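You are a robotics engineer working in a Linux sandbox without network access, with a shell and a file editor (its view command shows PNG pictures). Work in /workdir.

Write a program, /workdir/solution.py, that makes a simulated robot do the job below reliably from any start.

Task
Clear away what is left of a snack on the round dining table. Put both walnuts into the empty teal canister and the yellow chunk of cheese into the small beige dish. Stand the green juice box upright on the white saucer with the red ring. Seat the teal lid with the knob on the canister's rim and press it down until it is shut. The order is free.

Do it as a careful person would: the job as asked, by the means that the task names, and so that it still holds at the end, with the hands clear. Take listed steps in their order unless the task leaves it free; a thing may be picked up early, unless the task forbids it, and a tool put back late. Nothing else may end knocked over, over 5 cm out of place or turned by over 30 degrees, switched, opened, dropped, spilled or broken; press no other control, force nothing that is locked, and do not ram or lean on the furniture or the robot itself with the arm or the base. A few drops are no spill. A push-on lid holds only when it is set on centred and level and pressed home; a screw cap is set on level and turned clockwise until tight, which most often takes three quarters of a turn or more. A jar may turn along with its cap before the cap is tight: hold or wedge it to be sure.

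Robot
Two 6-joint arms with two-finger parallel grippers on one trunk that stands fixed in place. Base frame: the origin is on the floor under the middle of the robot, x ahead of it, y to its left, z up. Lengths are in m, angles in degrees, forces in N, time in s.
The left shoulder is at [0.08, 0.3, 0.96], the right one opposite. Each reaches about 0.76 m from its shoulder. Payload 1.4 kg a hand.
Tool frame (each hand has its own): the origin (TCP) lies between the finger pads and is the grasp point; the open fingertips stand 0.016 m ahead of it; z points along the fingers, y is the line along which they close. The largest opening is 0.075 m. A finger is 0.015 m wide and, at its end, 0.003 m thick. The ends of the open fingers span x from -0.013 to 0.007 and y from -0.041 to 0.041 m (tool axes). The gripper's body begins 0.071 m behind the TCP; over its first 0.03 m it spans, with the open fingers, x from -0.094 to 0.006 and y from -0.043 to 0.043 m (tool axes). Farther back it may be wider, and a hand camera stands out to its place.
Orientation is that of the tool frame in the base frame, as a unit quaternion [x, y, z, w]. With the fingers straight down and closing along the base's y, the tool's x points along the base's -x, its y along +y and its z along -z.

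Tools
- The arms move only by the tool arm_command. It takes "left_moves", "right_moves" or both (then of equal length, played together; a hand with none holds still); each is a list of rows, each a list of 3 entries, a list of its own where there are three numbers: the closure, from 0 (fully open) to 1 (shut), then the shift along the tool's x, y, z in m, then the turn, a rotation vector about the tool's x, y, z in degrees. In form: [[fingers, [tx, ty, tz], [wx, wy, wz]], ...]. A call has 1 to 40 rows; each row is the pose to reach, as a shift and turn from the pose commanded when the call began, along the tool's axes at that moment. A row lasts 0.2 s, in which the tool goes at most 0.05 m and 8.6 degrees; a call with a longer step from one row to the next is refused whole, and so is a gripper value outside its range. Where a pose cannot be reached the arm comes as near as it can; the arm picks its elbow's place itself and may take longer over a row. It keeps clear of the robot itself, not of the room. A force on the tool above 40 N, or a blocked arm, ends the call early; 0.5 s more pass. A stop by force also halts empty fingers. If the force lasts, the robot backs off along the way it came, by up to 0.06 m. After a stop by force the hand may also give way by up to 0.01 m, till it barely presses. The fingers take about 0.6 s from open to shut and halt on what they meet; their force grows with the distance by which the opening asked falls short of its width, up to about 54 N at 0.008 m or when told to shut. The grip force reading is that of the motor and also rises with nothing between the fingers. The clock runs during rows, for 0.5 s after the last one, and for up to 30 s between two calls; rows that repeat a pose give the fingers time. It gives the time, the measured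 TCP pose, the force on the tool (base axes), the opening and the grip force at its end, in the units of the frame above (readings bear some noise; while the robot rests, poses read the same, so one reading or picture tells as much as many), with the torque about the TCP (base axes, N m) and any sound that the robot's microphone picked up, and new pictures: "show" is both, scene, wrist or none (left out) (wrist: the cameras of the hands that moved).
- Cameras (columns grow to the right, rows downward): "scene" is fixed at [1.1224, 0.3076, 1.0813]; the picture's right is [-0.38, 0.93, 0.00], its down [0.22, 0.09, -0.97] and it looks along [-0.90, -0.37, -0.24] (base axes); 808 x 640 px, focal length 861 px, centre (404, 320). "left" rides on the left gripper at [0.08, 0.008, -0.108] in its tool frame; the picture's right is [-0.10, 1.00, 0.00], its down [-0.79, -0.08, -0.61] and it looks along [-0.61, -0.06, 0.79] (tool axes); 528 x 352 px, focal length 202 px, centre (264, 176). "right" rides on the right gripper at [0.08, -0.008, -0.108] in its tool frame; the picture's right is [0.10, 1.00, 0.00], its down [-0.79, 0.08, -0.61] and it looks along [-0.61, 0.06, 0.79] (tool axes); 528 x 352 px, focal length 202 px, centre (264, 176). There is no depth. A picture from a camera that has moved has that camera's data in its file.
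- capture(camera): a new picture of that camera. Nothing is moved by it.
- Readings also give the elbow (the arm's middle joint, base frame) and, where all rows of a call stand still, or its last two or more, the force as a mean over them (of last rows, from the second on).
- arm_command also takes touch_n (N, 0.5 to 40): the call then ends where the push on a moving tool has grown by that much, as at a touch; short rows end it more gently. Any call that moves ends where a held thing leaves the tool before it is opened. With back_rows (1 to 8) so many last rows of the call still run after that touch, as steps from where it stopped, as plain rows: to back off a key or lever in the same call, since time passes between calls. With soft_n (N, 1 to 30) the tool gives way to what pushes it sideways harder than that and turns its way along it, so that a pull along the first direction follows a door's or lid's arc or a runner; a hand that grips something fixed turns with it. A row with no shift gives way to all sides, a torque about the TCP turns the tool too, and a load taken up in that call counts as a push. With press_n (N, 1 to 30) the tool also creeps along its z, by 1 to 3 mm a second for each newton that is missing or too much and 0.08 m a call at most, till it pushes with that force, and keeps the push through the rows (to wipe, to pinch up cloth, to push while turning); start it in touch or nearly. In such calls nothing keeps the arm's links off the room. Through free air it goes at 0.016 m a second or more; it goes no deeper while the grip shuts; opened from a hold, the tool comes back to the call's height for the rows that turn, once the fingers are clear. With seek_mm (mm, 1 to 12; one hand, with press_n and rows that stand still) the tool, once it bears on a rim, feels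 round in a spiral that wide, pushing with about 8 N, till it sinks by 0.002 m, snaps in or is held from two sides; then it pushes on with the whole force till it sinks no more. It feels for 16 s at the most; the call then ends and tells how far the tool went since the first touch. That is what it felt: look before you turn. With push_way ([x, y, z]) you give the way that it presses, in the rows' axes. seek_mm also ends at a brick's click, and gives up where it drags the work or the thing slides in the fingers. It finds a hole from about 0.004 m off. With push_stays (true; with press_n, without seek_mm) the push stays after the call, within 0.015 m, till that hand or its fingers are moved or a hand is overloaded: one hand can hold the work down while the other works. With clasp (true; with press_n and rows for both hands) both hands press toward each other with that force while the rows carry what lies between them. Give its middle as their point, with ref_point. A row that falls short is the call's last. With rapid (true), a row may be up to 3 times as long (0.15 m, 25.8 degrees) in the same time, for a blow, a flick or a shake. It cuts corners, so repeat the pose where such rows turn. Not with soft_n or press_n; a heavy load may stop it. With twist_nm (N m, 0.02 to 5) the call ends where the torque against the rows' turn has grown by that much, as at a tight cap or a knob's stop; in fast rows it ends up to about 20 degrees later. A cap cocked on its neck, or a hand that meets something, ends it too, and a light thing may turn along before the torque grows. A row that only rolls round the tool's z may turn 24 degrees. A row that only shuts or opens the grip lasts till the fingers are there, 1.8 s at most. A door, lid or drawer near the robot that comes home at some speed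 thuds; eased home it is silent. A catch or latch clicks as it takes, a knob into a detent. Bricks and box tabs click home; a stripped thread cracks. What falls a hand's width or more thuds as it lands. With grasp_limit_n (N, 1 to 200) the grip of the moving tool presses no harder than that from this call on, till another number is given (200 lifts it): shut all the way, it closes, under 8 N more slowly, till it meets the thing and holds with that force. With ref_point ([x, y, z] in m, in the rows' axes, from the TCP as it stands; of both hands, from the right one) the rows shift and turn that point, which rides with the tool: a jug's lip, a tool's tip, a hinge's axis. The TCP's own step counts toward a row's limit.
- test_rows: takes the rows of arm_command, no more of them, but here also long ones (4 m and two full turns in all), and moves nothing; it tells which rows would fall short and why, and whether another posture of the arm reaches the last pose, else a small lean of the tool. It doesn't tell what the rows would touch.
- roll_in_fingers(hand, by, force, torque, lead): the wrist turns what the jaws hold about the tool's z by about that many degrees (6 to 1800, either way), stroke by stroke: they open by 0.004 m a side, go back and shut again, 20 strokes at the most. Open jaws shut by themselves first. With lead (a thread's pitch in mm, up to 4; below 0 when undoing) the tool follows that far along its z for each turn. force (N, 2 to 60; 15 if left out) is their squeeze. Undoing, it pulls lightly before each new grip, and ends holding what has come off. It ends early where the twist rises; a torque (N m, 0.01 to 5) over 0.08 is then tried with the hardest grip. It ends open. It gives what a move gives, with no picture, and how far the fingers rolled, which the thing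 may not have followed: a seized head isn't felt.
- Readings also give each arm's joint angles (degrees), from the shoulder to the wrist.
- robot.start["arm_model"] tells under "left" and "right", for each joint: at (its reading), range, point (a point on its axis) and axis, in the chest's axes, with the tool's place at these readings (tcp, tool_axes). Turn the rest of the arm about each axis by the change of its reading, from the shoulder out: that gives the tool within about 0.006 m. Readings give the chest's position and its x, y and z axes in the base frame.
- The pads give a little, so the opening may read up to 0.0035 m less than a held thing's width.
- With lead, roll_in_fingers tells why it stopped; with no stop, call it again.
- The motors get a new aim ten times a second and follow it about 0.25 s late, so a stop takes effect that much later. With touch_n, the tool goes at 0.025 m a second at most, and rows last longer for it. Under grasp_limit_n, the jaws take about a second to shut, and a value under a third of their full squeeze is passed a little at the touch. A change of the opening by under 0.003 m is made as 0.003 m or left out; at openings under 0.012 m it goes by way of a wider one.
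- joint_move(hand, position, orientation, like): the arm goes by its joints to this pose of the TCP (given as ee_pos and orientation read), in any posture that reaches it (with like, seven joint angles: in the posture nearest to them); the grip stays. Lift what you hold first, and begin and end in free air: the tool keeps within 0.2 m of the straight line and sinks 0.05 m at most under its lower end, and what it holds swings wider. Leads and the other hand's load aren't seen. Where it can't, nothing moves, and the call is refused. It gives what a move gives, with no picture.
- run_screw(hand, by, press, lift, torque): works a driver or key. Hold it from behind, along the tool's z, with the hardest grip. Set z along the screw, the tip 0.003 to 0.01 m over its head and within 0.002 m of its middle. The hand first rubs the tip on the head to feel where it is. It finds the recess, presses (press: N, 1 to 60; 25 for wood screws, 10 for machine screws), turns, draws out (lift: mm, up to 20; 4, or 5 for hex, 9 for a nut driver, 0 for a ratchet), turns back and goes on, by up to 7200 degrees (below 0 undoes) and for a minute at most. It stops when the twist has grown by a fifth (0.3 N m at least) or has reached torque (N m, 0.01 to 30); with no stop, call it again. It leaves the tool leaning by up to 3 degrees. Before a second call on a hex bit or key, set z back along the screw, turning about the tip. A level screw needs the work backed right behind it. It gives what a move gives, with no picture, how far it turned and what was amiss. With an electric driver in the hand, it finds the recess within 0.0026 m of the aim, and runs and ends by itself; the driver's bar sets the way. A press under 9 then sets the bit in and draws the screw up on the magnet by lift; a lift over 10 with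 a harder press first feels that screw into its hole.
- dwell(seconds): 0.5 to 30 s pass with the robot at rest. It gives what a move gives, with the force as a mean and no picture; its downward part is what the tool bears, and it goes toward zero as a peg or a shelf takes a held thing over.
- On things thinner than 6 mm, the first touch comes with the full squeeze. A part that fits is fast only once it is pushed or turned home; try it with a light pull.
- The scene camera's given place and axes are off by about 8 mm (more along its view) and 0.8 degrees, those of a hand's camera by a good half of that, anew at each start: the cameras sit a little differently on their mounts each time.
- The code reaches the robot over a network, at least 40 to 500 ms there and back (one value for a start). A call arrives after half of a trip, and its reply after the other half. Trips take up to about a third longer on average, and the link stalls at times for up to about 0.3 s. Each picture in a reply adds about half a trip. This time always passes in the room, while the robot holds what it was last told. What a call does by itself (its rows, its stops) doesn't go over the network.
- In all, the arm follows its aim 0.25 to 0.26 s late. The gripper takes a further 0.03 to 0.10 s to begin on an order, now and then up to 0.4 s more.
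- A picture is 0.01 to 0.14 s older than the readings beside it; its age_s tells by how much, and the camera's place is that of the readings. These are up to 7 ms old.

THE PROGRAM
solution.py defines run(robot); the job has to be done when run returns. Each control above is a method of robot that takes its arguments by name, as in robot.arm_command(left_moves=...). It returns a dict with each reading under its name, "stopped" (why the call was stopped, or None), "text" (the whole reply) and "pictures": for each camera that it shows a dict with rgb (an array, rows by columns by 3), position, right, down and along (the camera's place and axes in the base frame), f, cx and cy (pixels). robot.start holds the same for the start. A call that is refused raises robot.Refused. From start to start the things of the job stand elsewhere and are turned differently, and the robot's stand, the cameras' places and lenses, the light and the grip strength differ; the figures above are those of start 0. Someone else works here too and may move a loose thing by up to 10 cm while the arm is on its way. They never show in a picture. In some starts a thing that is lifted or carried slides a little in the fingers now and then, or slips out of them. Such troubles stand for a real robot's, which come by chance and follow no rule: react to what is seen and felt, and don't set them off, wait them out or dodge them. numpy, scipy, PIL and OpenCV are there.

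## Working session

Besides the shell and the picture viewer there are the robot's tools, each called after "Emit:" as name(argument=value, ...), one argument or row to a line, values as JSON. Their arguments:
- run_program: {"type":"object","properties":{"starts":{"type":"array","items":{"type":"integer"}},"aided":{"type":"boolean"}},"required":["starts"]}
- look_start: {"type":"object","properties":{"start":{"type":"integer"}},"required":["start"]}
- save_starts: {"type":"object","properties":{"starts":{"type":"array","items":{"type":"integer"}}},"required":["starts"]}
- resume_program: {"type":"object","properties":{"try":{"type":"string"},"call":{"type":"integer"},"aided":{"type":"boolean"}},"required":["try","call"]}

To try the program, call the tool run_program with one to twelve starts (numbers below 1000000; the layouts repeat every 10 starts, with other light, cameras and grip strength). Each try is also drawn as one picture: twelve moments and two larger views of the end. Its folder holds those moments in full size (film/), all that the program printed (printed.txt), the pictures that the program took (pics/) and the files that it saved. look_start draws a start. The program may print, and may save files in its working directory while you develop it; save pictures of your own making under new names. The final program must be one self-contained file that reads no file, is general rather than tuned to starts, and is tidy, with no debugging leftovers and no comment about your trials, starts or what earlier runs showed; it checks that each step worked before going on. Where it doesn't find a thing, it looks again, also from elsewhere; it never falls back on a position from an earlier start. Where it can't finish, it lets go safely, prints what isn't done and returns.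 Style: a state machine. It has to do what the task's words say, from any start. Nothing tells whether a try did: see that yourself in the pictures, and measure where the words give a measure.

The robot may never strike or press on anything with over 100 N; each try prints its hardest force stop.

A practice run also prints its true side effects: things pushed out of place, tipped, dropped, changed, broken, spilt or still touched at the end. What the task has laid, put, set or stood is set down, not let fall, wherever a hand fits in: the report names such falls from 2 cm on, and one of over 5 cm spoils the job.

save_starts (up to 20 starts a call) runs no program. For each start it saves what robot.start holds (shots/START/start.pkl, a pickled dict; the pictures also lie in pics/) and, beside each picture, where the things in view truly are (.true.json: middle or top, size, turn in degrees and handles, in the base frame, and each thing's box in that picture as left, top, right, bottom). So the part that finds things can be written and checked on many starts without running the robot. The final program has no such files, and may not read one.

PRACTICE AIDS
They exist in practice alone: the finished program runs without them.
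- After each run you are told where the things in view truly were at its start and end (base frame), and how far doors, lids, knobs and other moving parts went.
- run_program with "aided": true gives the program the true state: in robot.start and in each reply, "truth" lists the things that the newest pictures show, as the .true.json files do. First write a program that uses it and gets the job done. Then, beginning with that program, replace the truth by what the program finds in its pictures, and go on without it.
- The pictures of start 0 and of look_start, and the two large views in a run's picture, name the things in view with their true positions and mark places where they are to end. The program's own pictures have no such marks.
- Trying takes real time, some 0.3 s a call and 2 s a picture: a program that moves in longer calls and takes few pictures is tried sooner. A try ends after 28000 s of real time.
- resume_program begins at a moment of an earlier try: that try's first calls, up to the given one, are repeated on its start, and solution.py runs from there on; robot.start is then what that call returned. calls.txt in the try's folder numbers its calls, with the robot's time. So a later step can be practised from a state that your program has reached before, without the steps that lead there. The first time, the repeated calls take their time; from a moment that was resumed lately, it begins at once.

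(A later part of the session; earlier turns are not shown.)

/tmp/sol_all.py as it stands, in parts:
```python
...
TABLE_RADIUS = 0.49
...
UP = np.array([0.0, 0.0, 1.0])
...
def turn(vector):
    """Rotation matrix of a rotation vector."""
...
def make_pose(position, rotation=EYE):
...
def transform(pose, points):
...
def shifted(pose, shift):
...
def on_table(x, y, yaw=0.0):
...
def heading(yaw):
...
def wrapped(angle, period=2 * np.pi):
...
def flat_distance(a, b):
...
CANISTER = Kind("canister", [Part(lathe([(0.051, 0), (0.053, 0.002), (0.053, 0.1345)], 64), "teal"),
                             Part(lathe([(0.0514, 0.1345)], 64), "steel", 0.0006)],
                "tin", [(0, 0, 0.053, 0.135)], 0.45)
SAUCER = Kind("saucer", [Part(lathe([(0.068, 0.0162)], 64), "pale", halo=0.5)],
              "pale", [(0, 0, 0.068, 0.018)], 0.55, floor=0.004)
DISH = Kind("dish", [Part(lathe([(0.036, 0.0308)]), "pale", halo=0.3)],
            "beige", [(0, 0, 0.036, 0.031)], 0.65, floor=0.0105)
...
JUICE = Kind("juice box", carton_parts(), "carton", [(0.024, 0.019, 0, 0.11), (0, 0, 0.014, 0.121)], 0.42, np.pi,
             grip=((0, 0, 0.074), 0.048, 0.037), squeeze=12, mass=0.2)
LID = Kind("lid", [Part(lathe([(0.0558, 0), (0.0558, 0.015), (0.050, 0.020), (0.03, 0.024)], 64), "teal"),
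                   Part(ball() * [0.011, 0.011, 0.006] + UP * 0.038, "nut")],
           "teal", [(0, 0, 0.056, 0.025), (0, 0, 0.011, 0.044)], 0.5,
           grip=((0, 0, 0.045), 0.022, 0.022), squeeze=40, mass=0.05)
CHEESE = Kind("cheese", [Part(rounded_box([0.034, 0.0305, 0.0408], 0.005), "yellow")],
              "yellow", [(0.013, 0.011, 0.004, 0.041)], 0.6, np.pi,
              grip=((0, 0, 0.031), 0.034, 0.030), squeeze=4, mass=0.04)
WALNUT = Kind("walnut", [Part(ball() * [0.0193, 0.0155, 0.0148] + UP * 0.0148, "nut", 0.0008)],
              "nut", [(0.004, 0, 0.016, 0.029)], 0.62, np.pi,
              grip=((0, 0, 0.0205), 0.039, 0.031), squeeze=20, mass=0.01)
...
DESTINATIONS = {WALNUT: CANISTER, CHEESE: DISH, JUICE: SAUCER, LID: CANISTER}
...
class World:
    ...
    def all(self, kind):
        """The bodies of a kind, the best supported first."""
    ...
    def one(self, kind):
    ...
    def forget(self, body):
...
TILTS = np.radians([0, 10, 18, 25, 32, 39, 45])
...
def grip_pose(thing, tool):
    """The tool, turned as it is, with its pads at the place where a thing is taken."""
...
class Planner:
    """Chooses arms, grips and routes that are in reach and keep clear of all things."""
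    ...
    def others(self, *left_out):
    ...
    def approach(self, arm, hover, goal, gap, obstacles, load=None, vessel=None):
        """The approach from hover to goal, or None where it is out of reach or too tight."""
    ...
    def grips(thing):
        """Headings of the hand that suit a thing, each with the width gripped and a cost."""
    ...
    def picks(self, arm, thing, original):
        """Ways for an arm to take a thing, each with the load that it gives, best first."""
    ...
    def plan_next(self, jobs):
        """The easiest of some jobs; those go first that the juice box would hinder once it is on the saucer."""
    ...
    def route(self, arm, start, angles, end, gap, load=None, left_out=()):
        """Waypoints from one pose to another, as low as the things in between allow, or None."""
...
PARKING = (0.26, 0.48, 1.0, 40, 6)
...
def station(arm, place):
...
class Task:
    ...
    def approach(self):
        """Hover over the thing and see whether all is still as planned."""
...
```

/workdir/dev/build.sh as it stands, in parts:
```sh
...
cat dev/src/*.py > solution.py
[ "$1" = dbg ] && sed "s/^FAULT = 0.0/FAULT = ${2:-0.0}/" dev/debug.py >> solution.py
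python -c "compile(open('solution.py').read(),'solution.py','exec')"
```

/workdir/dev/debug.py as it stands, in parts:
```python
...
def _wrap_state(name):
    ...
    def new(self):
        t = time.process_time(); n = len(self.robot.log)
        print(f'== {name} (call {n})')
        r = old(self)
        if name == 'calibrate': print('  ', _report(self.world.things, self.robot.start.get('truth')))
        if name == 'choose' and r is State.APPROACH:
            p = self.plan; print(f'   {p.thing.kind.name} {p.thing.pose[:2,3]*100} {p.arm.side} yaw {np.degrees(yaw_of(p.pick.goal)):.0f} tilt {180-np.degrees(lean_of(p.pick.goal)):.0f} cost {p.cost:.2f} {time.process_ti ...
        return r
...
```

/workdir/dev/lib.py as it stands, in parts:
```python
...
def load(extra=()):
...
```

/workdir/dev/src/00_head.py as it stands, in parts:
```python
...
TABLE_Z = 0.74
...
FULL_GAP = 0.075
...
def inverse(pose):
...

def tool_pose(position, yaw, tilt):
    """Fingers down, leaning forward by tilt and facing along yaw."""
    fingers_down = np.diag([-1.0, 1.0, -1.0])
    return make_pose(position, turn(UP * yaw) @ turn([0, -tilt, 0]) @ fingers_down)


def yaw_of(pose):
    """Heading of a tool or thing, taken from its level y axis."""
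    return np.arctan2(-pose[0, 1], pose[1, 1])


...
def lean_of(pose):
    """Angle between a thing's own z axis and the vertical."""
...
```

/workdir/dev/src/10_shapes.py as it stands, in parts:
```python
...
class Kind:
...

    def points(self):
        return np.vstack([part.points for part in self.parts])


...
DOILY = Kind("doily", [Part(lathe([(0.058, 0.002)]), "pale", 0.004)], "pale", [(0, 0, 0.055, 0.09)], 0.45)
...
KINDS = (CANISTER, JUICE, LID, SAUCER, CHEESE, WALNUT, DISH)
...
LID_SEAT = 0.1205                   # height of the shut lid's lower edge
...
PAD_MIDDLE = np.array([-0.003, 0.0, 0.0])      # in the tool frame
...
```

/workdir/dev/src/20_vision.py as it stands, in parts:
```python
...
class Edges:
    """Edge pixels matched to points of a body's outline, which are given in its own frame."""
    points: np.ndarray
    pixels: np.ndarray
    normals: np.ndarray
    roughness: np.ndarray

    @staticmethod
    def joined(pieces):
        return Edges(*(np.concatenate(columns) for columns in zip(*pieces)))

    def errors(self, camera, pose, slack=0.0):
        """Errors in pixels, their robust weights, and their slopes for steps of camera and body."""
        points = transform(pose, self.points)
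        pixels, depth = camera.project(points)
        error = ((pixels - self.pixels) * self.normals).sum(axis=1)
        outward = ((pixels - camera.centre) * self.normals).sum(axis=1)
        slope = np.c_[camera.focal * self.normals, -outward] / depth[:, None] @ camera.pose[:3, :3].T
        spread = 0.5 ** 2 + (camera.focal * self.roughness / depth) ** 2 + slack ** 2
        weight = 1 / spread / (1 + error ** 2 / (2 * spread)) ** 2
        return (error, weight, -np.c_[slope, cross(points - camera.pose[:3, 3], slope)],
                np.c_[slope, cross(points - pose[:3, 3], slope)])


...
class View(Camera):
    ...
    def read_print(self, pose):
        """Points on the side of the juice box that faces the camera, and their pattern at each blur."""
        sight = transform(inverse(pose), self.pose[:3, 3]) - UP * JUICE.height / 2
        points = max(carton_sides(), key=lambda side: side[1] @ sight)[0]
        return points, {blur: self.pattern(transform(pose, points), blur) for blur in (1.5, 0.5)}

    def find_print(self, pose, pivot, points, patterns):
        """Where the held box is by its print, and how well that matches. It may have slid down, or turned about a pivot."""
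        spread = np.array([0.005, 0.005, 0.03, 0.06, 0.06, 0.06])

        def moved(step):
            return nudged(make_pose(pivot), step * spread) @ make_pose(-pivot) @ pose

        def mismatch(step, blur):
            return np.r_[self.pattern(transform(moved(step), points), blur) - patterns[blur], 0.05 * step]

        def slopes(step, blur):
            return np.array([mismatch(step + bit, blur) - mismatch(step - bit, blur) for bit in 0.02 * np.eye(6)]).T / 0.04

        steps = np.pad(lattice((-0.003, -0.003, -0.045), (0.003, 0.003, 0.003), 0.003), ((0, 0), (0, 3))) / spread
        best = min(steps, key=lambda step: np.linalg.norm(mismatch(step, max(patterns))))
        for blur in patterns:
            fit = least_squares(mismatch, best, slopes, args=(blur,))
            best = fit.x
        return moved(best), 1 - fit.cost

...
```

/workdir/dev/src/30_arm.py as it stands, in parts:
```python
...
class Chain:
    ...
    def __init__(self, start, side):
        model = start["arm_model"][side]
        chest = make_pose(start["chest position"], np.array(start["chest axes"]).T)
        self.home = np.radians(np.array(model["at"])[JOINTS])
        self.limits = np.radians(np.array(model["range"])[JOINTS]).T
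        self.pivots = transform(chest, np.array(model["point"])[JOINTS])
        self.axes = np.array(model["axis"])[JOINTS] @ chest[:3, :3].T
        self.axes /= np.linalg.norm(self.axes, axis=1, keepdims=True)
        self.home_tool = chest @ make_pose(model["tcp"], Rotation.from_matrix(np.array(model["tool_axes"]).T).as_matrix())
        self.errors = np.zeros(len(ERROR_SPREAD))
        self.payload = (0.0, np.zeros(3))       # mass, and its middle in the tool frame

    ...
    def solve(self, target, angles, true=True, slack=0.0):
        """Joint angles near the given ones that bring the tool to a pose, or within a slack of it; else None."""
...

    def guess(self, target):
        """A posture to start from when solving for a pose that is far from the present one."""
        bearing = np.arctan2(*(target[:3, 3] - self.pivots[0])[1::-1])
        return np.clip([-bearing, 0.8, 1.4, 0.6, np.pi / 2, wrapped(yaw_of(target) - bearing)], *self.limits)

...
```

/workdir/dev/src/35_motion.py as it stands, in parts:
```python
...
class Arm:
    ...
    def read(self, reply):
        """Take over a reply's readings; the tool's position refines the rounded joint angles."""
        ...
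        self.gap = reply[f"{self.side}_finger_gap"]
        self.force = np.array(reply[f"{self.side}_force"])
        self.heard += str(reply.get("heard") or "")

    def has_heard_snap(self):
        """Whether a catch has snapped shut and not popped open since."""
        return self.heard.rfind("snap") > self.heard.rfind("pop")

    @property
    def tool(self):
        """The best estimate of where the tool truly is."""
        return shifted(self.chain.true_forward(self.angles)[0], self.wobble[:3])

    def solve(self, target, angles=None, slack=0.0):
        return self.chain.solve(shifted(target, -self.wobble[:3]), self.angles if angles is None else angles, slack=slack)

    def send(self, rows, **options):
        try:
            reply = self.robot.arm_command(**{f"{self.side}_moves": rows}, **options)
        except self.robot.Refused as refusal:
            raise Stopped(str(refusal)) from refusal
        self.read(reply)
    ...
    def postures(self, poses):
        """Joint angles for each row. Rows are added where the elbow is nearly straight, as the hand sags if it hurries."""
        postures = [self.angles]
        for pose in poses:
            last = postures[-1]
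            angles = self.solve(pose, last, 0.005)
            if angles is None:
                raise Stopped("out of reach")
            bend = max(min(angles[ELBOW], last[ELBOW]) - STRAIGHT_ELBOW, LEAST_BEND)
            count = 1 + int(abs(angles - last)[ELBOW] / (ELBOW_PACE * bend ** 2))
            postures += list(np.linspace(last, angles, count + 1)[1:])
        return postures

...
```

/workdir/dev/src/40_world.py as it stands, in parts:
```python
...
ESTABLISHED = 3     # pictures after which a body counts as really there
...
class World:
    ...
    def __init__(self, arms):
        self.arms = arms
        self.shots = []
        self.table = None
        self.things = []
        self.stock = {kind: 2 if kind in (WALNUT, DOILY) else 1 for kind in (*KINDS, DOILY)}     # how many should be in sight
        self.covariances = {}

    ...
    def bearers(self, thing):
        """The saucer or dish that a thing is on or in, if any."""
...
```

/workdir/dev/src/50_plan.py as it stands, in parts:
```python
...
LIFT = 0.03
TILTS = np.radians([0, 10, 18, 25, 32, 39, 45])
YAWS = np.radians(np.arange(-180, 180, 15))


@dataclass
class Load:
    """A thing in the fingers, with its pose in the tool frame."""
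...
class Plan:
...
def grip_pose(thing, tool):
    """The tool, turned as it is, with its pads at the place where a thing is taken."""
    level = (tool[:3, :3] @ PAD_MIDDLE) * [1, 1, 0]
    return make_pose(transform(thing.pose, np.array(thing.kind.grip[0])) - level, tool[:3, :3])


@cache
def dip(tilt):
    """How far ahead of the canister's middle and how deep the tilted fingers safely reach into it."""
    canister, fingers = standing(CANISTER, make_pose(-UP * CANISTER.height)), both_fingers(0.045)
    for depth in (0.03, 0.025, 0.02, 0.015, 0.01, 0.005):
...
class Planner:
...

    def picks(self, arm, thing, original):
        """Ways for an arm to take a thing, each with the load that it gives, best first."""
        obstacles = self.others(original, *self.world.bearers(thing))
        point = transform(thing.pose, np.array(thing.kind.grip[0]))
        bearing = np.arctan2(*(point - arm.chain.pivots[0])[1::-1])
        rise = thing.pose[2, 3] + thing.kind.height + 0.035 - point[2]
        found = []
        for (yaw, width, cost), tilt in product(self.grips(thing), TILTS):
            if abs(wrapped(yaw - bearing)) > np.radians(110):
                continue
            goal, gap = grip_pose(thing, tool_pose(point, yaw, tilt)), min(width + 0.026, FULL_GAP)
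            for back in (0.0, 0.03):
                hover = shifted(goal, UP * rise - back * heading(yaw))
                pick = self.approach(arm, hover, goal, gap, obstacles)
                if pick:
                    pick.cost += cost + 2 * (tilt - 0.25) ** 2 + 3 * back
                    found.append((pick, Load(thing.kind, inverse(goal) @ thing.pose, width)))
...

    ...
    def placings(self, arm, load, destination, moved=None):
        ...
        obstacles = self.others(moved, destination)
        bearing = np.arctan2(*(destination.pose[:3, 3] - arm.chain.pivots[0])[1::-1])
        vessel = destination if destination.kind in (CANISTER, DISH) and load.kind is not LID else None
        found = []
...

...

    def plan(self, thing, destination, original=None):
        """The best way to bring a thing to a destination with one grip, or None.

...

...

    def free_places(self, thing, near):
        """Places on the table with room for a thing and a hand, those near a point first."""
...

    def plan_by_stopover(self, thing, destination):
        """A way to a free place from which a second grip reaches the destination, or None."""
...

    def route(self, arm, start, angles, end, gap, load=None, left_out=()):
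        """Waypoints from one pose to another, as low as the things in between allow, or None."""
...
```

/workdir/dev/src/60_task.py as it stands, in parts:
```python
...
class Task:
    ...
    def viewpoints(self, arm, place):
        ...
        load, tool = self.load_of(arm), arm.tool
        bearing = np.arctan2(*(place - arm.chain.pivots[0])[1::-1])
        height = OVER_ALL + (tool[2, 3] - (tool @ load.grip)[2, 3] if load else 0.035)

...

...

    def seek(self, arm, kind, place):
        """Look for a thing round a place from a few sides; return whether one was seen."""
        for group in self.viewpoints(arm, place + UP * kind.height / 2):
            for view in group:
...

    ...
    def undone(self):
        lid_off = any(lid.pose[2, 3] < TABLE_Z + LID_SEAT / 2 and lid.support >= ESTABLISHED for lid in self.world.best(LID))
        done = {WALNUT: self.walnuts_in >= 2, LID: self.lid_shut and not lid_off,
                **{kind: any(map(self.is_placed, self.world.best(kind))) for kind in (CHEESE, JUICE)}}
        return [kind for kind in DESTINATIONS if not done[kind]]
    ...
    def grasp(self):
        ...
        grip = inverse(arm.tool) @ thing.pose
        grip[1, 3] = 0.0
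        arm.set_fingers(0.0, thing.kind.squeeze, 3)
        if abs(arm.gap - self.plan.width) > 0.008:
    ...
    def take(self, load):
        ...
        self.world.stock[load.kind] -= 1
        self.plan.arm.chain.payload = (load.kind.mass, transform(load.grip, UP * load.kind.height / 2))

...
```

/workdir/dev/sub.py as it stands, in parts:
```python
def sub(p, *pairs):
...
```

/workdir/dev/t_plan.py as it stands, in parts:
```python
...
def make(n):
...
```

```bash
cd /workdir; cat > dev/ends.py <<'E'
"""ends.py OUT RUN...: the table in the last film frame of each run"""
import sys,glob,cv2,numpy as np
tiles=[]
for d in sys.argv[2:]:
    im=cv2.imread(sorted(glob.glob(d+'/film/*.png'))[-1])
    h,w=im.shape[:2]
    t=cv2.resize(im[int(.25*h):int(.97*h),int(.25*w):],(480,368),interpolation=cv2.INTER_AREA)
    cv2.putText(t,d.split('/')[-1],(5,20),0,.6,(0,255,255),2); tiles.append(t)
tiles+=[np.zeros_like(tiles[0])]*(-len(tiles)%4)
cv2.imwrite(sys.argv[1],np.vstack([np.hstack(tiles[k:k+4]) for k in range(0,len(tiles),4)]))
E
python dev/ends.py /tmp/ends.png runs/016_start10{1,2,5,9} runs/016_start111 runs/026_start11{2,5,9} runs/026_start121 runs/027_start6{1,2,5}; awk 'length>120{print FILENAME":"FNR": "length}' dev/src/*.py; python -m pyflakes --version 2>&1 | head -1
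```

```text
dev/src/20_vision.py:343: 124
dev/src/20_vision.py:353: 123
dev/src/30_arm.py:30: 122
dev/src/35_motion.py:48: 122
dev/src/35_motion.py:81: 123
dev/src/40_world.py:49: 126
dev/src/60_task.py:176: 125
python3.13: No module named pyflakes
```

View /tmp/ends.png

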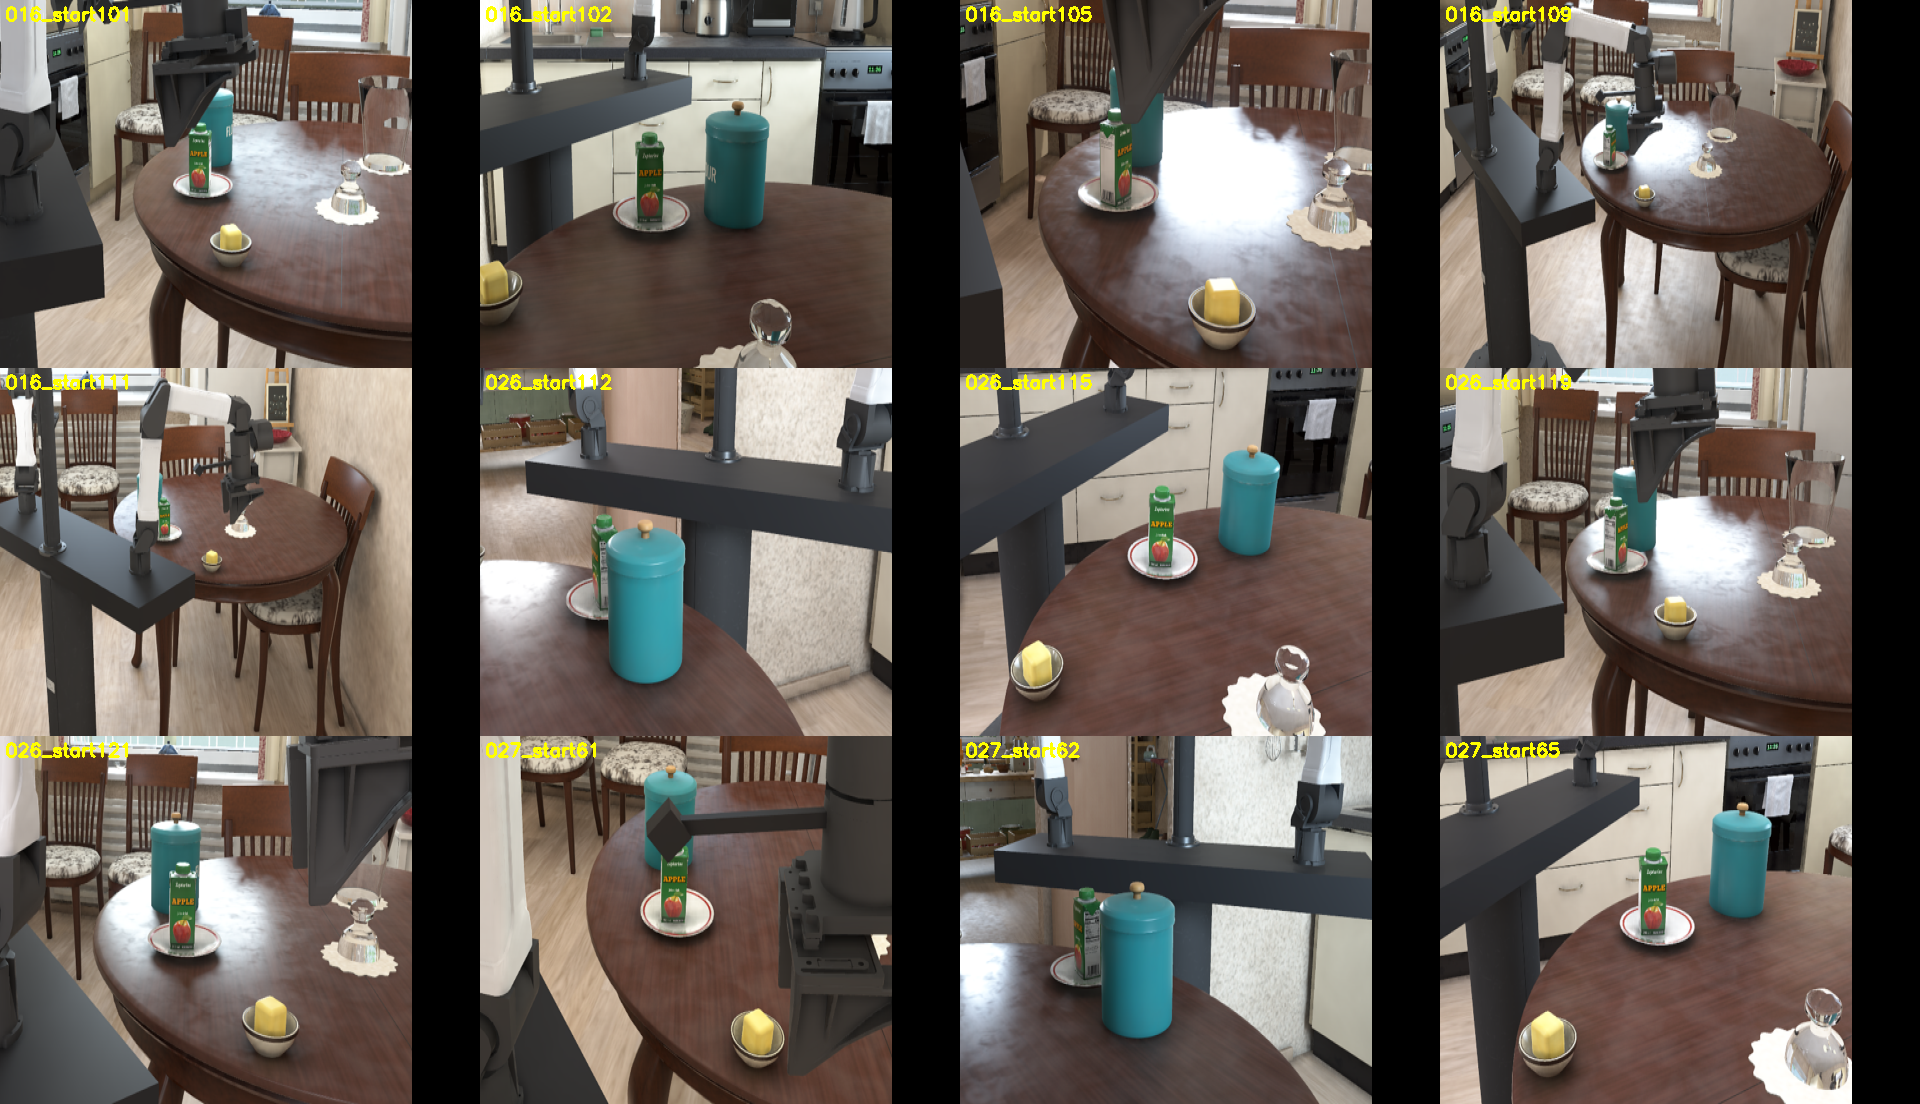

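```bash
cd /workdir; cat dev/t_plan.py dev/layouts.py dev/lib.py; python - <<'E'
import json,glob,numpy as np
for s in range(10):
    T={}
    for f in glob.glob(f'/workdir/shots/{s}/**/*.true.json',recursive=True):
        d=json.load(open(f)); d=d if isinstance(d,list) else d.get('things',d)
        for t in d: T[(t['name'],tuple(np.round(t['centre'],3)))]=t
    print(s,' '.join(f"{k[0][:6]}({k[1][0]:.2f},{k[1][1]:.2f})" for k in sorted(T)))
E
```

```text
import sys, pickle, time; sys.path.insert(0,'/workdir/dev')
import numpy as np
from lib import load
from layouts import layout
S=load(); globals().update({k:v for k,v in vars(S).items() if not k.startswith('__')})
np.set_printoptions(precision=2,suppress=True,linewidth=160)
K={'walnut':WALNUT,'canister':CANISTER,'cheese chunk':CHEESE,'nut dish':DISH,'juice box':JUICE,'saucer':SAUCER,'lid':LID,'starched lace doily':DOILY}
class R: pass
def make(n):
    r=R(); r.start=pickle.load(open(f'shots/{n}/start.pkl','rb'))
    arms=[Arm(r,s) for s in ('left','right')]; w=World(arms)
    w.things=[standing(K[t['name']],on_table(*t['centre'][:2],np.radians(t['yaw']))) for t in layout(n) if t['name'] in K]
    lid=w.one(LID); w.table=standing(TABLE,on_table(*lid.pose[:2,3]+[.174,-.37]))
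    return w
if __name__=='__main__':
  for n in map(int,sys.argv[1:]):
    w=make(n); P=Planner(w)
    for b in w.things:
        if b.kind in DESTINATIONS:
            t=time.time(); d=w.one(DESTINATIONS[b.kind]); p=P.plan(b,d); t=time.time()-t
            if p is None: print(n,b.kind.name,b.pose[:2,3],'NONE',f'{t:.1f}s',[len(P.picks(a,b,b)) for a in w.arms]); continue
            ld=Load(b.kind,inverse(p.pick.goal)@b.pose,p.width); pl=P.placings(p.arm,ld,d,b)[0]
            print(n,f'{b.kind.name:10s}',b.pose[:2,3],p.arm.side,f'pick yaw {np.degrees(yaw_of(p.pick.goal)):.0f} tilt {180-np.degrees(lean_of(p.pick.goal)):.0f} room {p.arm.chain.room(p.pick.angles):.2f} c {p.pick.cost:.2f} | place yaw {np.degrees(yaw_of(pl.goal)):.0f} tilt {180-np.degrees(lean_of(pl.goal)):.0f} z {pl.goal[2,3]:.3f} room {p.arm.chain.room(pl.angles):.2f} c {pl.cost:.2f}  {t:.1f}s')
import json,glob,numpy as np
def layout(n):
    T={}
    for k in range(n,80,10):
      for f in glob.glob(f'/workdir/shots/{k}/pics/*.true.json'):
        d=json.load(open(f)); d=d if isinstance(d,list) else d.get('things',d)
        for t in d:
            if t['size'][0]>.029 and not any(o['name']==t['name'] and np.linalg.norm(np.subtract(o['centre'],t['centre']))<.02 for o in T.values()): T[len(T)]=t
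    return list(T.values())
"""import the program's source as a module"""
import glob, sys, types
def load(extra=()):
    src='\n'.join(open(f).read() for f in sorted(glob.glob('/workdir/dev/src/*.py')))
    open('/tmp/sol_all.py','w').write(src)
    sys.path.insert(0,'/tmp')
    import importlib
    if 'sol_all' in sys.modules: del sys.modules['sol_all']
    sys.dont_write_bytecode=True
    return importlib.import_module('sol_all')
0 canist(0.48,0.16) cheese(0.50,-0.25) crysta(0.70,-0.23) juice (0.39,-0.20) lid(0.39,-0.20) lid(0.59,0.25) nut di(0.43,-0.30) saucer(0.37,-0.04) starch(0.69,-0.24) walnut(0.42,0.07) walnut(0.63,-0.09)
1 canist(0.57,0.15) cheese(0.47,-0.38) crysta(0.74,-0.20) juice (0.41,-0.15) lid(0.41,-0.15) lid(0.63,0.28) nut di(0.42,-0.30) saucer(0.47,-0.02) starch(0.72,-0.21) walnut(0.38,0.12) walnut(0.60,0.03)
2 canist(0.52,0.04) cheese(0.55,-0.29) crysta(0.74,-0.27) juice (0.40,-0.21) lid(0.40,-0.21) lid(0.63,0.21) nut di(0.42,-0.39) saucer(0.42,-0.07) starch(0.72,-0.28) walnut(0.41,0.11) walnut(0.53,-0.15)
3 canist(0.46,0.22) cheese(0.41,-0.35) crysta(0.70,-0.17) juice (0.43,-0.21) lid(0.43,-0.21) lid(0.59,0.32) nut di(0.33,-0.15) saucer(0.40,0.04) starch(0.69,-0.17) walnut(0.35,0.15) walnut(0.64,0.03)
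4 canist(0.46,0.17) cheese(0.52,-0.21) crysta(0.70,-0.23) juice (0.49,-0.15) lid(0.49,-0.15) lid(0.59,0.25) nut di(0.36,-0.26) saucer(0.40,-0.05) starch(0.69,-0.24) walnut(0.38,0.10) walnut(0.58,-0.11)
5 canist(0.52,0.12) cheese(0.39,-0.24) crysta(0.70,-0.23) juice (0.49,-0.25) lid(0.49,-0.25) lid(0.59,0.25) nut di(0.41,-0.39) saucer(0.41,-0.05) starch(0.69,-0.24) walnut(0.45,0.23) walnut(0.56,-0.08)
6 canist(0.40,0.22) cheese(0.39,-0.30) crysta(0.67,-0.20) juice (0.32,-0.11) lid(0.32,-0.11) lid(0.56,0.28) nut di(0.44,-0.20) round (0.73,-0.09) saucer(0.36,0.02) starch(0.65,-0.21) walnut(0.33,0.15) walnut(0.54,-0.09)
7 canist(0.48,0.18) cheese(0.49,-0.41) crysta(0.70,-0.23) juice (0.46,-0.30) lid(0.46,-0.30) lid(0.59,0.25) nut di(0.35,-0.25) saucer(0.37,-0.04) starch(0.69,-0.24) walnut(0.40,0.10) walnut(0.52,0.02)
8 canist(0.47,0.16) cheese(0.39,-0.33) crysta(0.70,-0.23) juice (0.46,-0.22) lid(0.46,-0.22) lid(0.59,0.25) nut di(0.33,-0.20) saucer(0.41,-0.06) starch(0.69,-0.24) walnut(0.33,0.05) walnut(0.60,0.06)
9 canist(0.53,0.04) cheese(0.55,-0.27) crysta(0.74,-0.27) juice (0.46,-0.22) lid(0.46,-0.22) lid(0.63,0.21) nut di(0.40,-0.34) saucer(0.43,-0.06) starch(0.72,-0.28) walnut(0.41,0.07) walnut(0.57,-0.10)
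```

```bash
cd /workdir; cat > dev/t_random.py <<'E'
"""t_random.py FIRST LAST: does the planner finish shuffled layouts?"""
import sys; sys.path.insert(0,'/workdir/dev')
from t_plan import *
base=[make(n) for n in range(10)]
order=lambda w:[w.one(k) for k in (CANISTER,JUICE,SAUCER,CHEESE,DISH)]+sorted(w.all(WALNUT),key=lambda b:b.pose[0,3])
rel=np.array([[b.pose[:2,3]-w.one(LID).pose[:2,3] for b in order(w)] for w in base])
lo,hi=rel.min(0)-.015,rel.max(0)+.015
def gap(a,b): return flat_distance(a.pose,b.pose)-a.kind.radius-b.kind.radius
least=min(gap(a,b) for w in base for a in w.things for b in w.things if a is not b)
def sample(seed):
    g=np.random.default_rng(seed); w=make(0); shift=np.r_[g.choice([-.035,0,0,.035]),g.choice([-.035,0,0,.035,.07]),0]
    for b in w.things+[w.table]: b.pose=shifted(b.pose,shift)
    lid=w.one(LID).pose[:2,3]; things=order(w)
    while True:
        for b,l,h in zip(things,lo,hi): b.pose=on_table(*lid+g.uniform(l,h),g.uniform(-np.pi,np.pi))
        if all(gap(a,b)>least-.002 for a in w.things for b in w.things if a is not b) and all(flat_distance(b.pose,w.table.pose)<TABLE_RADIUS-b.kind.radius-.01 for b in things): return w
def play(w):
    P=Planner(w); todo=[b for b in w.things if b.kind in DESTINATIONS]; log=[]
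    while todo and len(log)<12:
        jobs=[(b,w.one(DESTINATIONS[b.kind])) for b in ([b for b in todo if b.kind is not LID] or todo)]
        p=P.plan_next(jobs)
        if p is None: return log+['STUCK '+','.join(f'{b.kind.name}{b.pose[:2,3]}picks{[len(P.picks(a,b,b)) for a in w.arms]}' for b,_ in jobs)]
        park=station(p.arm,PARKING); q=p.arm.chain.solve(park,p.arm.chain.guess(park))
        ok=P.route(p.arm,park,q,p.pick.hover,p.pick.gap)
        log.append(f"{p.thing.kind.name[:3]}{p.arm.side[0].upper()}{p.cost:.1f}"+('*' if p.stopover else '')+('' if ok else ' NOROUTE'))
        if p.stopover: p.thing.pose=shifted(p.thing.pose,p.stopover.pose[:3,3]-p.thing.pose[:3,3]); continue
        todo=[b for b in todo if b is not p.thing]; d=w.one(DESTINATIONS[p.thing.kind])
        if p.thing.kind in (WALNUT,LID): w.forget(p.thing)
        else: p.thing.pose=shifted(d.pose,UP*d.kind.floor)
    return log
if __name__=='__main__':
    print('least gap',least)
    for seed in range(int(sys.argv[1]),int(sys.argv[2])):
        t=time.time(); w=sample(seed); can=w.one(CANISTER).pose[:2,3].copy(); print(seed,'can',can,' '.join(play(w)),f'{time.time()-t:.0f}s',flush=True)
E
export OMP_NUM_THREADS=1 OPENBLAS_NUM_THREADS=1; (timeout 560 python dev/t_random.py 0 25 > /tmp/r0.txt 2>&1 &) ; sleep 3; timeout 555 python dev/t_random.py 100 125 > /tmp/r1.txt 2>&1; cat /tmp/r0.txt /tmp/r1.txt | cut -c1-200
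```

```text
least gap 0.021260277954183858
0 can [0.55 0.13] juiR1.9 cheR2.1 walL3.5 STUCK walnut[0.63 0.05]picks[0, 0] 22s
1 can [0.54 0.12] juiR1.8 cheR2.6 walL2.8 walR2.2* walL6.6 lidL1.8 35s
2 can [0.49 0.13] juiR2.0 cheR2.0 walL5.9 STUCK walnut[0.68 0.  ]picks[0, 0] 22s
3 can [0.56 0.08] walL2.8 juiR1.9 cheR2.1 walR4.0* walL4.3 lidL1.9 23s
4 can [0.46 0.23] juiR1.8 cheR2.1 walL2.7 STUCK walnut[0.46 0.13]picks[0, 0] 30s
5 can [0.53 0.14] juiR1.8 cheR3.1 walL3.9 STUCK walnut[0.64 0.09]picks[0, 0] 22s
6 can [0.46 0.11] walR2.3 juiR1.9 cheR2.2 walR4.5 lidL1.8 23s
7 can [0.51 0.19] juiR2.1 cheR2.2 STUCK walnut[0.49 0.09]picks[0, 0],walnut[0.66 0.04]picks[0, 0] 26s
8 can [0.48 0.14] juiR1.7 cheR2.1 walL2.7 walL4.2 lidL1.8 25s
9 can [0.45 0.19] juiR1.9 cheR2.0 walL3.2 STUCK walnut[0.41 0.1 ]picks[0, 0] 29s
10 can [0.58 0.17] juiR1.9 cheR2.0 walL2.4 walR4.4* walL3.2 lidL1.9 26s
11 can [0.43 0.08] juiR1.7 cheR2.1 walR2.2 walL2.8 lidL1.8 30s
12 can [0.49 0.09] juiR1.9 cheR2.2 walR2.4 walL3.2 lidL1.8 25s
13 can [0.5  0.19] juiR2.2 cheR2.1 walL3.4 walL4.2 lidL1.9 24s
14 can [0.48 0.14] juiL1.8 cheR2.0 walL2.6 walL4.1 lidL1.8 25s
15 can [0.56 0.14] juiR2.0 cheR2.0 walL2.4 STUCK walnut[ 0.68 -0.03]picks[0, 0] 24s
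16 can [0.52 0.08] juiR1.8 walL2.4 cheR2.4 walR5.5 lidL1.8 26s
17 can [0.46 0.21] walL5.4 juiL2.0 cheR2.1 STUCK walnut[0.51 0.12]picks[0, 0] 25s
18 can [0.49 0.1 ] juiR1.8 cheR2.3 walR3.1 walL5.2 lidL1.9 24s
19 can [0.5  0.13] juiR1.7 cheR2.2 walL3.2 walL5.1 lidL1.8 26s
20 can [0.54 0.09] juiR1.8 cheR2.2 walL2.9 walL3.9 lidL1.9 21s
21 can [0.49 0.2 ] walL5.0 juiL2.0 cheR2.3 walL3.0 lidL1.9 23s
least gap 0.021260277954183858
100 can [0.52 0.19] juiR1.9 cheR2.1 walL2.9 walR2.7* walL3.6 lidL1.9 29s
101 can [0.48 0.26] juiL1.9 walL2.3 walL2.3 cheR2.5 lidL2.4 29s
102 can [0.53 0.04] juiR1.9 cheR2.2 walR2.4 walL2.5 lidL1.9 29s
103 can [0.52 0.11] juiL1.9 cheR2.0 walL3.7 walL5.2 lidL1.8 28s
104 can [0.51 0.16] juiR1.9 walL2.3 cheR2.9 walL4.1 lidL1.8 27s
105 can [0.52 0.17] juiR2.0 cheR2.3 walL2.8 walL4.1 lidL1.8 25s
106 can [0.45 0.13] juiR2.0 cheR2.6 walR3.9 walL5.0 lidL1.8 24s
107 can [0.47 0.18] walL2.8 juiR1.8 cheR2.0 walL3.9 lidL1.8 24s
108 can [0.48 0.15] juiR1.8 cheR2.0 walL2.8 walL3.3 lidL1.8 31s
109 can [0.49 0.15] juiR1.7 cheR2.1 walL3.2 walL4.1 lidL1.9 27s
110 can [0.48 0.26] walL2.6 walL5.5 juiL1.9 cheR2.3 lidL2.3 25s
111 can [0.47 0.08] juiR2.0 cheR2.1 walR3.0 walL3.9 lidL1.8 21s
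112 can [0.48 0.06] juiR2.1 walR2.2 walR2.3 cheR2.6 lidL1.8 31s
113 can [0.48 0.14] walL3.0 juiR1.8 cheR2.1 walL4.2 lidL2.2 26s
114 can [0.51 0.14] juiR1.8 cheR2.2 walL3.5 walL4.6 lidL1.8 27s
115 can [0.52 0.12] juiR2.0 cheR2.2 walL3.4 STUCK walnut[0.59 0.04]picks[0, 0] 25s
116 can [0.46 0.07] juiR1.8 cheR2.3 walR2.4 walL2.6 lidL1.8 28s
117 can [0.43 0.22] juiR1.8 cheR2.1 walL2.4 STUCK walnut[0.43 0.12]picks[0, 0] 30s
118 can [0.48 0.23] juiR1.8 walL2.0 cheR2.2 walL3.8 lidL1.9 23s
119 can [0.53 0.19] walL2.6 juiR1.8 cheR2.2 walL2.8 lidL1.8 24s
```

```bash
cd /workdir; cp -r dev/src dev/src_run026
cat > /tmp/stuck.py <<'E'
import sys; sys.path.insert(0,'/workdir/dev')
from t_random import *
def pose(p,yaw,tilt,lean): return make_pose(p, turn(UP*yaw)@turn([lean,0,0])@turn([0,-tilt,0])@np.diag([-1.,1,-1]))
for seed in map(int,sys.argv[1:]):
    w=sample(seed); P=Planner(w)
    for b in w.all(WALNUT):
        if any(P.picks(a,b,b) for a in w.arms): continue
        out=[]
        for name,leans,margin,tilts,span in (('narrow',[0],.016,TILTS,110),('wideyaw',[0],.026,np.radians([-15,-8,0,10,18,25,32,39,45]),180),('lean15',[-.26,.26],.016,TILTS,110),('lean15w',[-.26,.26],.022,TILTS,110),('t48',[0],.026,np.radians([48]),110)):
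            best=[]
            for a in w.arms:
                ob=P.others(b); mid=transform(b.pose,UP*.0148); bearing=np.arctan2(*(mid-a.chain.pivots[0])[1::-1])
                for (yaw,width,c),tilt,lean in product(P.grips(b),tilts,leans):
                    if abs(wrapped(yaw-bearing))>np.radians(span): continue
                    g=grip_pose(b,pose(mid,yaw,tilt,lean)); g=shifted(g,UP*.016*abs(g[2,1])); g=shifted(g,-g[:3,1]*((g[:3,3]-mid)@g[:3,1]))
                    for back in (0,.03):
                        h=shifted(g,UP*.044-back*heading(yaw)); p=P.approach(a,h,g,width+margin,ob)
                        if p: best.append((p.cost,a.side[0],round(np.degrees(wrapped(yaw))),round(np.degrees(tilt))))
            out.append(f'{name}:{len(best)}'+(' %.1f%s y%d t%d'%min(best) if best else ''))
        print(seed,b.pose[:2,3],f'can {flat_distance(b.pose,w.one(CANISTER).pose):.3f} r',np.array([np.linalg.norm(b.pose[:2,3]-a.chain.pivots[0][:2]) for a in w.arms]),' | '.join(out),flush=True)
E
export OMP_NUM_THREADS=1 OPENBLAS_NUM_THREADS=1; python /tmp/stuck.py 0 2 4 5 7 > /tmp/s0.txt 2>&1 & python /tmp/stuck.py 9 15 17 115 117 > /tmp/s1.txt 2>&1; wait; cat /tmp/s0.txt /tmp/s1.txt
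```

```text
0 [0.63 0.05] can 0.112 r [0.62 0.67] narrow:0 | wideyaw:0 | lean15:2 2.2r y27 t45 | lean15w:2 2.2r y27 t45 | t48:0
2 [0.68 0.  ] can 0.228 r [0.69 0.69] narrow:0 | wideyaw:0 | lean15:0 | lean15w:0 | t48:0
4 [0.46 0.13] can 0.099 r [0.44 0.59] narrow:0 | wideyaw:0 | lean15:85 1.4l y-41 t0 | lean15w:64 1.6l y-41 t0 | t48:0
5 [0.64 0.09] can 0.120 r [0.62 0.7 ] narrow:0 | wideyaw:0 | lean15:0 | lean15w:0 | t48:0
7 [0.66 0.04] can 0.216 r [0.65 0.68] narrow:0 | wideyaw:0 | lean15:13 1.6l y-70 t45 | lean15w:13 1.6l y-70 t45 | t48:0
9 [0.41 0.1 ] can 0.094 r [0.4  0.54] narrow:0 | wideyaw:0 | lean15:0 | lean15w:0 | t48:0
15 [ 0.68 -0.03] can 0.211 r [0.7  0.68] narrow:0 | wideyaw:0 | lean15:8 1.7r y42 t45 | lean15w:8 1.7r y42 t45 | t48:4 3.4r y27 t48
17 [0.51 0.12] can 0.104 r [0.49 0.62] narrow:0 | wideyaw:2 3.3l y-111 t-15 | lean15:48 1.3r y39 t32 | lean15w:43 1.4r y39 t32 | t48:0
115 [0.59 0.04] can 0.103 r [0.59 0.63] narrow:0 | wideyaw:0 | lean15:3 1.5r y49 t45 | lean15w:3 1.5r y49 t45 | t48:0
```

```bash
cd /workdir/dev; cat sub.py; cat > /tmp/e.py <<'E'
from sub import *
sub('src/00_head.py',
('''def tool_pose(position, yaw, tilt):
    """Fingers down, leaning forward by tilt and facing along yaw."""
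    fingers_down = np.diag([-1.0, 1.0, -1.0])
    return make_pose(position, turn(UP * yaw) @ turn([0, -tilt, 0]) @ fingers_down)
''','''def tool_pose(position, yaw, tilt, slant=0.0):
    """Fingers down and facing along yaw, leaning forward by tilt and sideways by slant."""
    fingers_down = np.diag([-1.0, 1.0, -1.0])
    return make_pose(position, turn(UP * yaw) @ turn([slant, 0, 0]) @ turn([0, -tilt, 0]) @ fingers_down)
'''),
('taken from its level y axis','taken from its y axis'))
sub('src/10_shapes.py',
('''    def points(self):
''','''    @property
    def middle(self):
        return UP * self.height / 2

    def points(self):
'''))
sub('src/20_vision.py',('- UP * JUICE.height / 2','- JUICE.middle'))
sub('src/60_task.py',
('        grip[1, 3] = 0.0\n','        grip[1, 3] -= transform(grip, thing.kind.middle)[1]\n'),
('place + UP * kind.height / 2','place + kind.middle'),
('transform(load.grip, UP * load.kind.height / 2)','transform(load.grip, load.kind.middle)'))
sub('src/50_plan.py',
('''YAWS = np.radians(np.arange(-180, 180, 15))
''','''YAWS = np.radians(np.arange(-180, 180, 15))
SLANTS = np.radians([-15, 15])      # for a walnut that lies close to something tall
STOPOVER_COST = 4.0
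SLANT_COST = 6.0
'''),
('''    """The tool, turned as it is, with its pads at the place where a thing is taken."""
    level = (tool[:3, :3] @ PAD_MIDDLE) * [1, 1, 0]
    return make_pose(transform(thing.pose, np.array(thing.kind.grip[0])) - level, tool[:3, :3])
''','''    """The tool, turned as it is, with its pads at the place where a thing is taken.

    A slanted tool stays higher, so that its lower finger clears the table.
    """
    closing = tool[:3, 1]
    point = transform(thing.pose, np.array(thing.kind.grip[0])) + UP * 0.016 * abs(closing[2])
    aside = closing * (closing @ (point - transform(thing.pose, thing.kind.middle)))
    return make_pose(point - aside - (tool[:3, :3] @ PAD_MIDDLE) * [1, 1, 0], tool[:3, :3])
'''))
between('src/50_plan.py','    def picks(self','    @staticmethod\n    def release_poses','''    def picks(self, thing, original, slants=(0.0,)):
        """Ways to take a thing, each with its arm and the load that it gives, best first."""
        obstacles = self.others(original, *self.world.bearers(thing))
        point = transform(thing.pose, np.array(thing.kind.grip[0]))
        rise = thing.pose[2, 3] + thing.kind.height + 0.035 - point[2]
        found = []
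        for arm, (yaw, width, cost), tilt, slant in product(self.world.arms, self.grips(thing), TILTS, slants):
            if abs(wrapped(yaw - arm.bearing(point))) > np.radians(110):
                continue
            goal = grip_pose(thing, tool_pose(point, yaw, tilt, slant))
            gap = min(width + (0.019 if slant else 0.026), FULL_GAP)
            for back in (0.0, 0.03):
                hover = shifted(goal, UP * rise - back * heading(yaw))
                pick = self.approach(arm, hover, goal, gap, obstacles)
                if pick:
                    pick.cost += cost + 2 * (tilt - 0.25) ** 2 + 3 * back + (SLANT_COST if slant else 0.0)
                    found.append((arm, pick, Load(thing.kind, inverse(goal) @ thing.pose, width)))
        return sorted(found, key=lambda entry: entry[1].cost)

''')
between('src/50_plan.py','    def plan(self','    def free_places','''    def plan_direct(self, thing, picks, destination):
        """The best way to bring a thing to a destination with one of some picks, or None."""
        best, placings = None, {}
        any_way_up = thing.kind is WALNUT and destination.kind is CANISTER
        for arm, pick, load in picks:
            if best and pick.cost + 0.8 > best.cost:
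                break
            hold = (arm,) if any_way_up else (arm, *np.round(pick.goal[2, :3], 2))
            if hold not in placings:
                placings[hold] = self.placings(arm, load, destination, thing)
            for place in placings[hold][:2]:
                if best and pick.cost + place.cost >= best.cost:
                    break
                lifted = shifted(pick.goal, UP * LIFT)
                if self.route(arm, lifted, pick.angles, place.hover, load.width, load, [thing]):
                    best = Plan(arm, thing, pick, load.width, pick.cost + place.cost)
        return best

    def plan_by_stopover(self, thing, picks, destination):
        """A way to a free place from which a second grip reaches the destination, or None."""
        between = (thing.pose[:3, 3] + destination.pose[:3, 3]) / 2 * [0.85, 0.5, 1]
        for spot in self.free_places(thing, between)[:24:3]:
            if plan := self.plan_direct(thing, picks, spot):
                later, moved = self.supposing(thing, spot.pose[:3, 3])
                if later.plan_direct(moved, later.picks(moved), destination):
                    return replace(plan, stopover=spot, cost=plan.cost + STOPOVER_COST)
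        return None

    def plan(self, thing, destination):
        """A way to bring a thing to a destination by the plainest means that serve, or None."""
        for slants in ([0.0], SLANTS if thing.kind is WALNUT else []):
            picks = self.picks(thing, slants)
            if plan := self.plan_direct(thing, picks, destination) or self.plan_by_stopover(thing, picks, destination):
                return plan
        return None

    def supposing(self, thing, place):
        """A planner for the world as it would be with a thing at another place, and the thing there."""
        world, moved = copy(self.world), replace(thing, pose=make_pose(place, thing.pose[:3, :3]))
        world.things = [moved if body is thing else body for body in world.things]
        return Planner(world), moved

    def plan_next(self, jobs):
        """The easiest of some jobs; those go first that the juice box would hinder once it is on the saucer."""
        plans = [(plan, job) for job in jobs if (plan := self.plan(*job))]
        juice, saucer = next((job for job in jobs if job[0].kind is JUICE), (None, None))
        later = juice and self.supposing(juice, saucer.pose[:3, 3])[0]
        plans.sort(key=lambda entry: entry[0].cost)
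        for plan, job in plans:
            if later and plan.thing is not juice:
                hindered = later.plan(*job)
                if hindered is None or hindered.cost > plan.cost + 0.3:
                    return plan
        return plans[0][0] if plans else None

''')
s=open('src/50_plan.py').read()
a=s.rindex('    def plan_by_stopover'); b=s.index('    def route(')
open('src/50_plan.py','w').write(s[:a]+s[b:])
sub('src/50_plan.py',
('def picks(self, thing, original, slants=(0.0,)):','def picks(self, thing, slants=(0.0,)):'),
('self.others(original, *self.world.bearers(thing))','self.others(thing, *self.world.bearers(thing))'),
('''        bearing = np.arctan2(*(destination.pose[:3, 3] - arm.chain.pivots[0])[1::-1])
''','''        bearing = arm.chain.bearing(destination.pose[:3, 3])
'''),
('arm.bearing(point)','arm.chain.bearing(point)'))
sub('src/30_arm.py',
('''    def guess(self, target):''','''    def bearing(self, point):
        """Heading from the shoulder to a point."""
        return np.arctan2(*(point - self.pivots[0])[1::-1])

    def guess(self, target):'''),
('bearing = np.arctan2(*(target[:3, 3] - self.pivots[0])[1::-1])','bearing = self.bearing(target[:3, 3])'),
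('''        self.home_tool = chest @ make_pose(model["tcp"], Rotation.from_matrix(np.array(model["tool_axes"]).T).as_matrix())
''','''        tool_axes = Rotation.from_matrix(np.array(model["tool_axes"]).T).as_matrix()
        self.home_tool = chest @ make_pose(model["tcp"], tool_axes)
'''))
sub('src/60_task.py',('bearing = np.arctan2(*(place - arm.chain.pivots[0])[1::-1])','bearing = arm.chain.bearing(place)'),
('''        lid_off = any(lid.pose[2, 3] < TABLE_Z + LID_SEAT / 2 and lid.support >= ESTABLISHED for lid in self.world.best(LID))
''','''        lid_off = any(lid.pose[2, 3] < TABLE_Z + LID_SEAT / 2 and lid.support >= ESTABLISHED
                      for lid in self.world.best(LID))
'''))
sub('src/20_vision.py',
('''        """Where the held box is by its print, and how well that matches. It may have slid down, or turned about a pivot."""
''','''        """Where the held box is by its print, and how well that matches.

        It may have slid down, or turned about a pivot.
        """
'''),
('''            return np.array([mismatch(step + bit, blur) - mismatch(step - bit, blur) for bit in 0.02 * np.eye(6)]).T / 0.04
''','''            return np.array([mismatch(step + bit, blur) - mismatch(step - bit, blur)
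                             for bit in 0.02 * np.eye(6)]).T / 0.04
'''))
sub('src/35_motion.py',
('''        return self.chain.solve(shifted(target, -self.wobble[:3]), self.angles if angles is None else angles, slack=slack)
''','''        angles = self.angles if angles is None else angles
        return self.chain.solve(shifted(target, -self.wobble[:3]), angles, slack=slack)
'''),
('''        """Joint angles for each row. Rows are added where the elbow is nearly straight, as the hand sags if it hurries."""
''','''        """Joint angles for each row; a nearly straight elbow gets extra rows, as the hand sags if it hurries."""
'''))
sub('src/40_world.py',
('''        self.stock = {kind: 2 if kind in (WALNUT, DOILY) else 1 for kind in (*KINDS, DOILY)}     # how many should be in sight
''','''        # How many of each kind should be in sight.
        self.stock = {kind: 2 if kind in (WALNUT, DOILY) else 1 for kind in (*KINDS, DOILY)}
'''))
sub('t_random.py',("picks{[len(P.picks(a,b,b)) for a in w.arms]}","picks{len(P.picks(b)),len(P.picks(b,SLANTS))}"),
("+('*' if p.stopover else '')","+('*' if p.stopover else '')+('/' if abs(p.pick.goal[2,1])>.1 else '')"),
("    print('least gap',least)\n    for seed in range(int(sys.argv[1]),int(sys.argv[2])):\n        t=time.time(); w=sample(seed);","    for seed in eval(sys.argv[1]):\n        t=time.time(); w=sample(seed) if seed>=0 else make(-seed%10);"))
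sub('debug.py',("tilt {180-np.degrees(lean_of(p.pick.goal)):.0f} cost","tilt {180-np.degrees(lean_of(p.pick.goal)):.0f}{\"/\" if abs(p.pick.goal[2,1])>.1 else \"\"} cost"))
E
PYTHONPATH=. python /tmp/e.py; cd ..; sed -n '/def placings/,/def route/p' dev/src/50_plan.py | head -120 | grep -n "def "; export OMP_NUM_THREADS=1 OPENBLAS_NUM_THREADS=1; timeout 540 python dev/t_random.py "range(-10,0)" > /tmp/r0.txt 2>&1 & timeout 540 python dev/t_random.py "0,2,4,5,7,9,15,17,115,117" > /tmp/r1.txt 2>&1; wait; cat /tmp/r0.txt /tmp/r1.txt | cut -c1-200
```

```text
def sub(p, *pairs):
    p='/workdir/dev/'+(p if p.startswith('debug') else 'src/'+p); s=open(p).read()
    for a,b in pairs:
        assert s.count(a)==1,(p,a,s.count(a))
        s=s.replace(a,b)
    open(p,'w').write(s)
def between(p, a, b, text):
    p='/workdir/dev/src/'+p; s=open(p).read(); assert s.count(a)==1,(a,s.count(a)); i=s.index(a); j=s.index(b,i+1)
    open(p,'w').write(s[:i]+text+s[j:])
1:    def placings(self, arm, load, destination, moved=None):
15:    def placing(self, arm, load, destination):
20:    def plan(self, thing, destination, original=None):
42:    def plan_next(self, jobs):
58:    def free_places(self, thing, near):
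70:    def plan_by_stopover(self, thing, destination):
80:    def route(self, arm, start, angles, end, gap, load=None, left_out=()):
least gap 0.021260277954183858
Traceback (most recent call last):
  File "/workdir/dev/t_random.py", line 33, in <module>
    for seed in range(int(sys.argv[1]),int(sys.argv[2])):
                      ~~~^^^^^^^^^^^^^
ValueError: invalid literal for int() with base 10: 'range(-10,0)'
least gap 0.021260277954183858
Traceback (most recent call last):
  File "/workdir/dev/t_random.py", line 33, in <module>
    for seed in range(int(sys.argv[1]),int(sys.argv[2])):
                      ~~~^^^^^^^^^^^^^
ValueError: invalid literal for int() with base 10: '0,2,4,5,7,9,15,17,115,117'Traceback (most recent call last):
  File "/tmp/e.py", line 2, in <module>
    sub('src/00_head.py',
    ~~~^^^^^^^^^^^^^^^^^^
    ('''def tool_pose(position, yaw, tilt):
    ^^^^^^^^^^^^^^^^^^^^^^^^^^^^^^^^^^^^^^^
    ...<7 lines>...
    '''),
    ^^^^^
    ('taken from its level y axis','taken from its y axis'))
    ^^^^^^^^^^^^^^^^^^^^^^^^^^^^^^^^^^^^^^^^^^^^^^^^^^^^^^^^
  File "/workdir/dev/sub.py", line 2, in sub
    p='/workdir/dev/'+(p if p.startswith('debug') else 'src/'+p); s=open(p).read()
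                                                                    ~~~~^^^
FileNotFoundError: [Errno 2] No such file or directory: '/workdir/dev/src/src/00_head.py'
```

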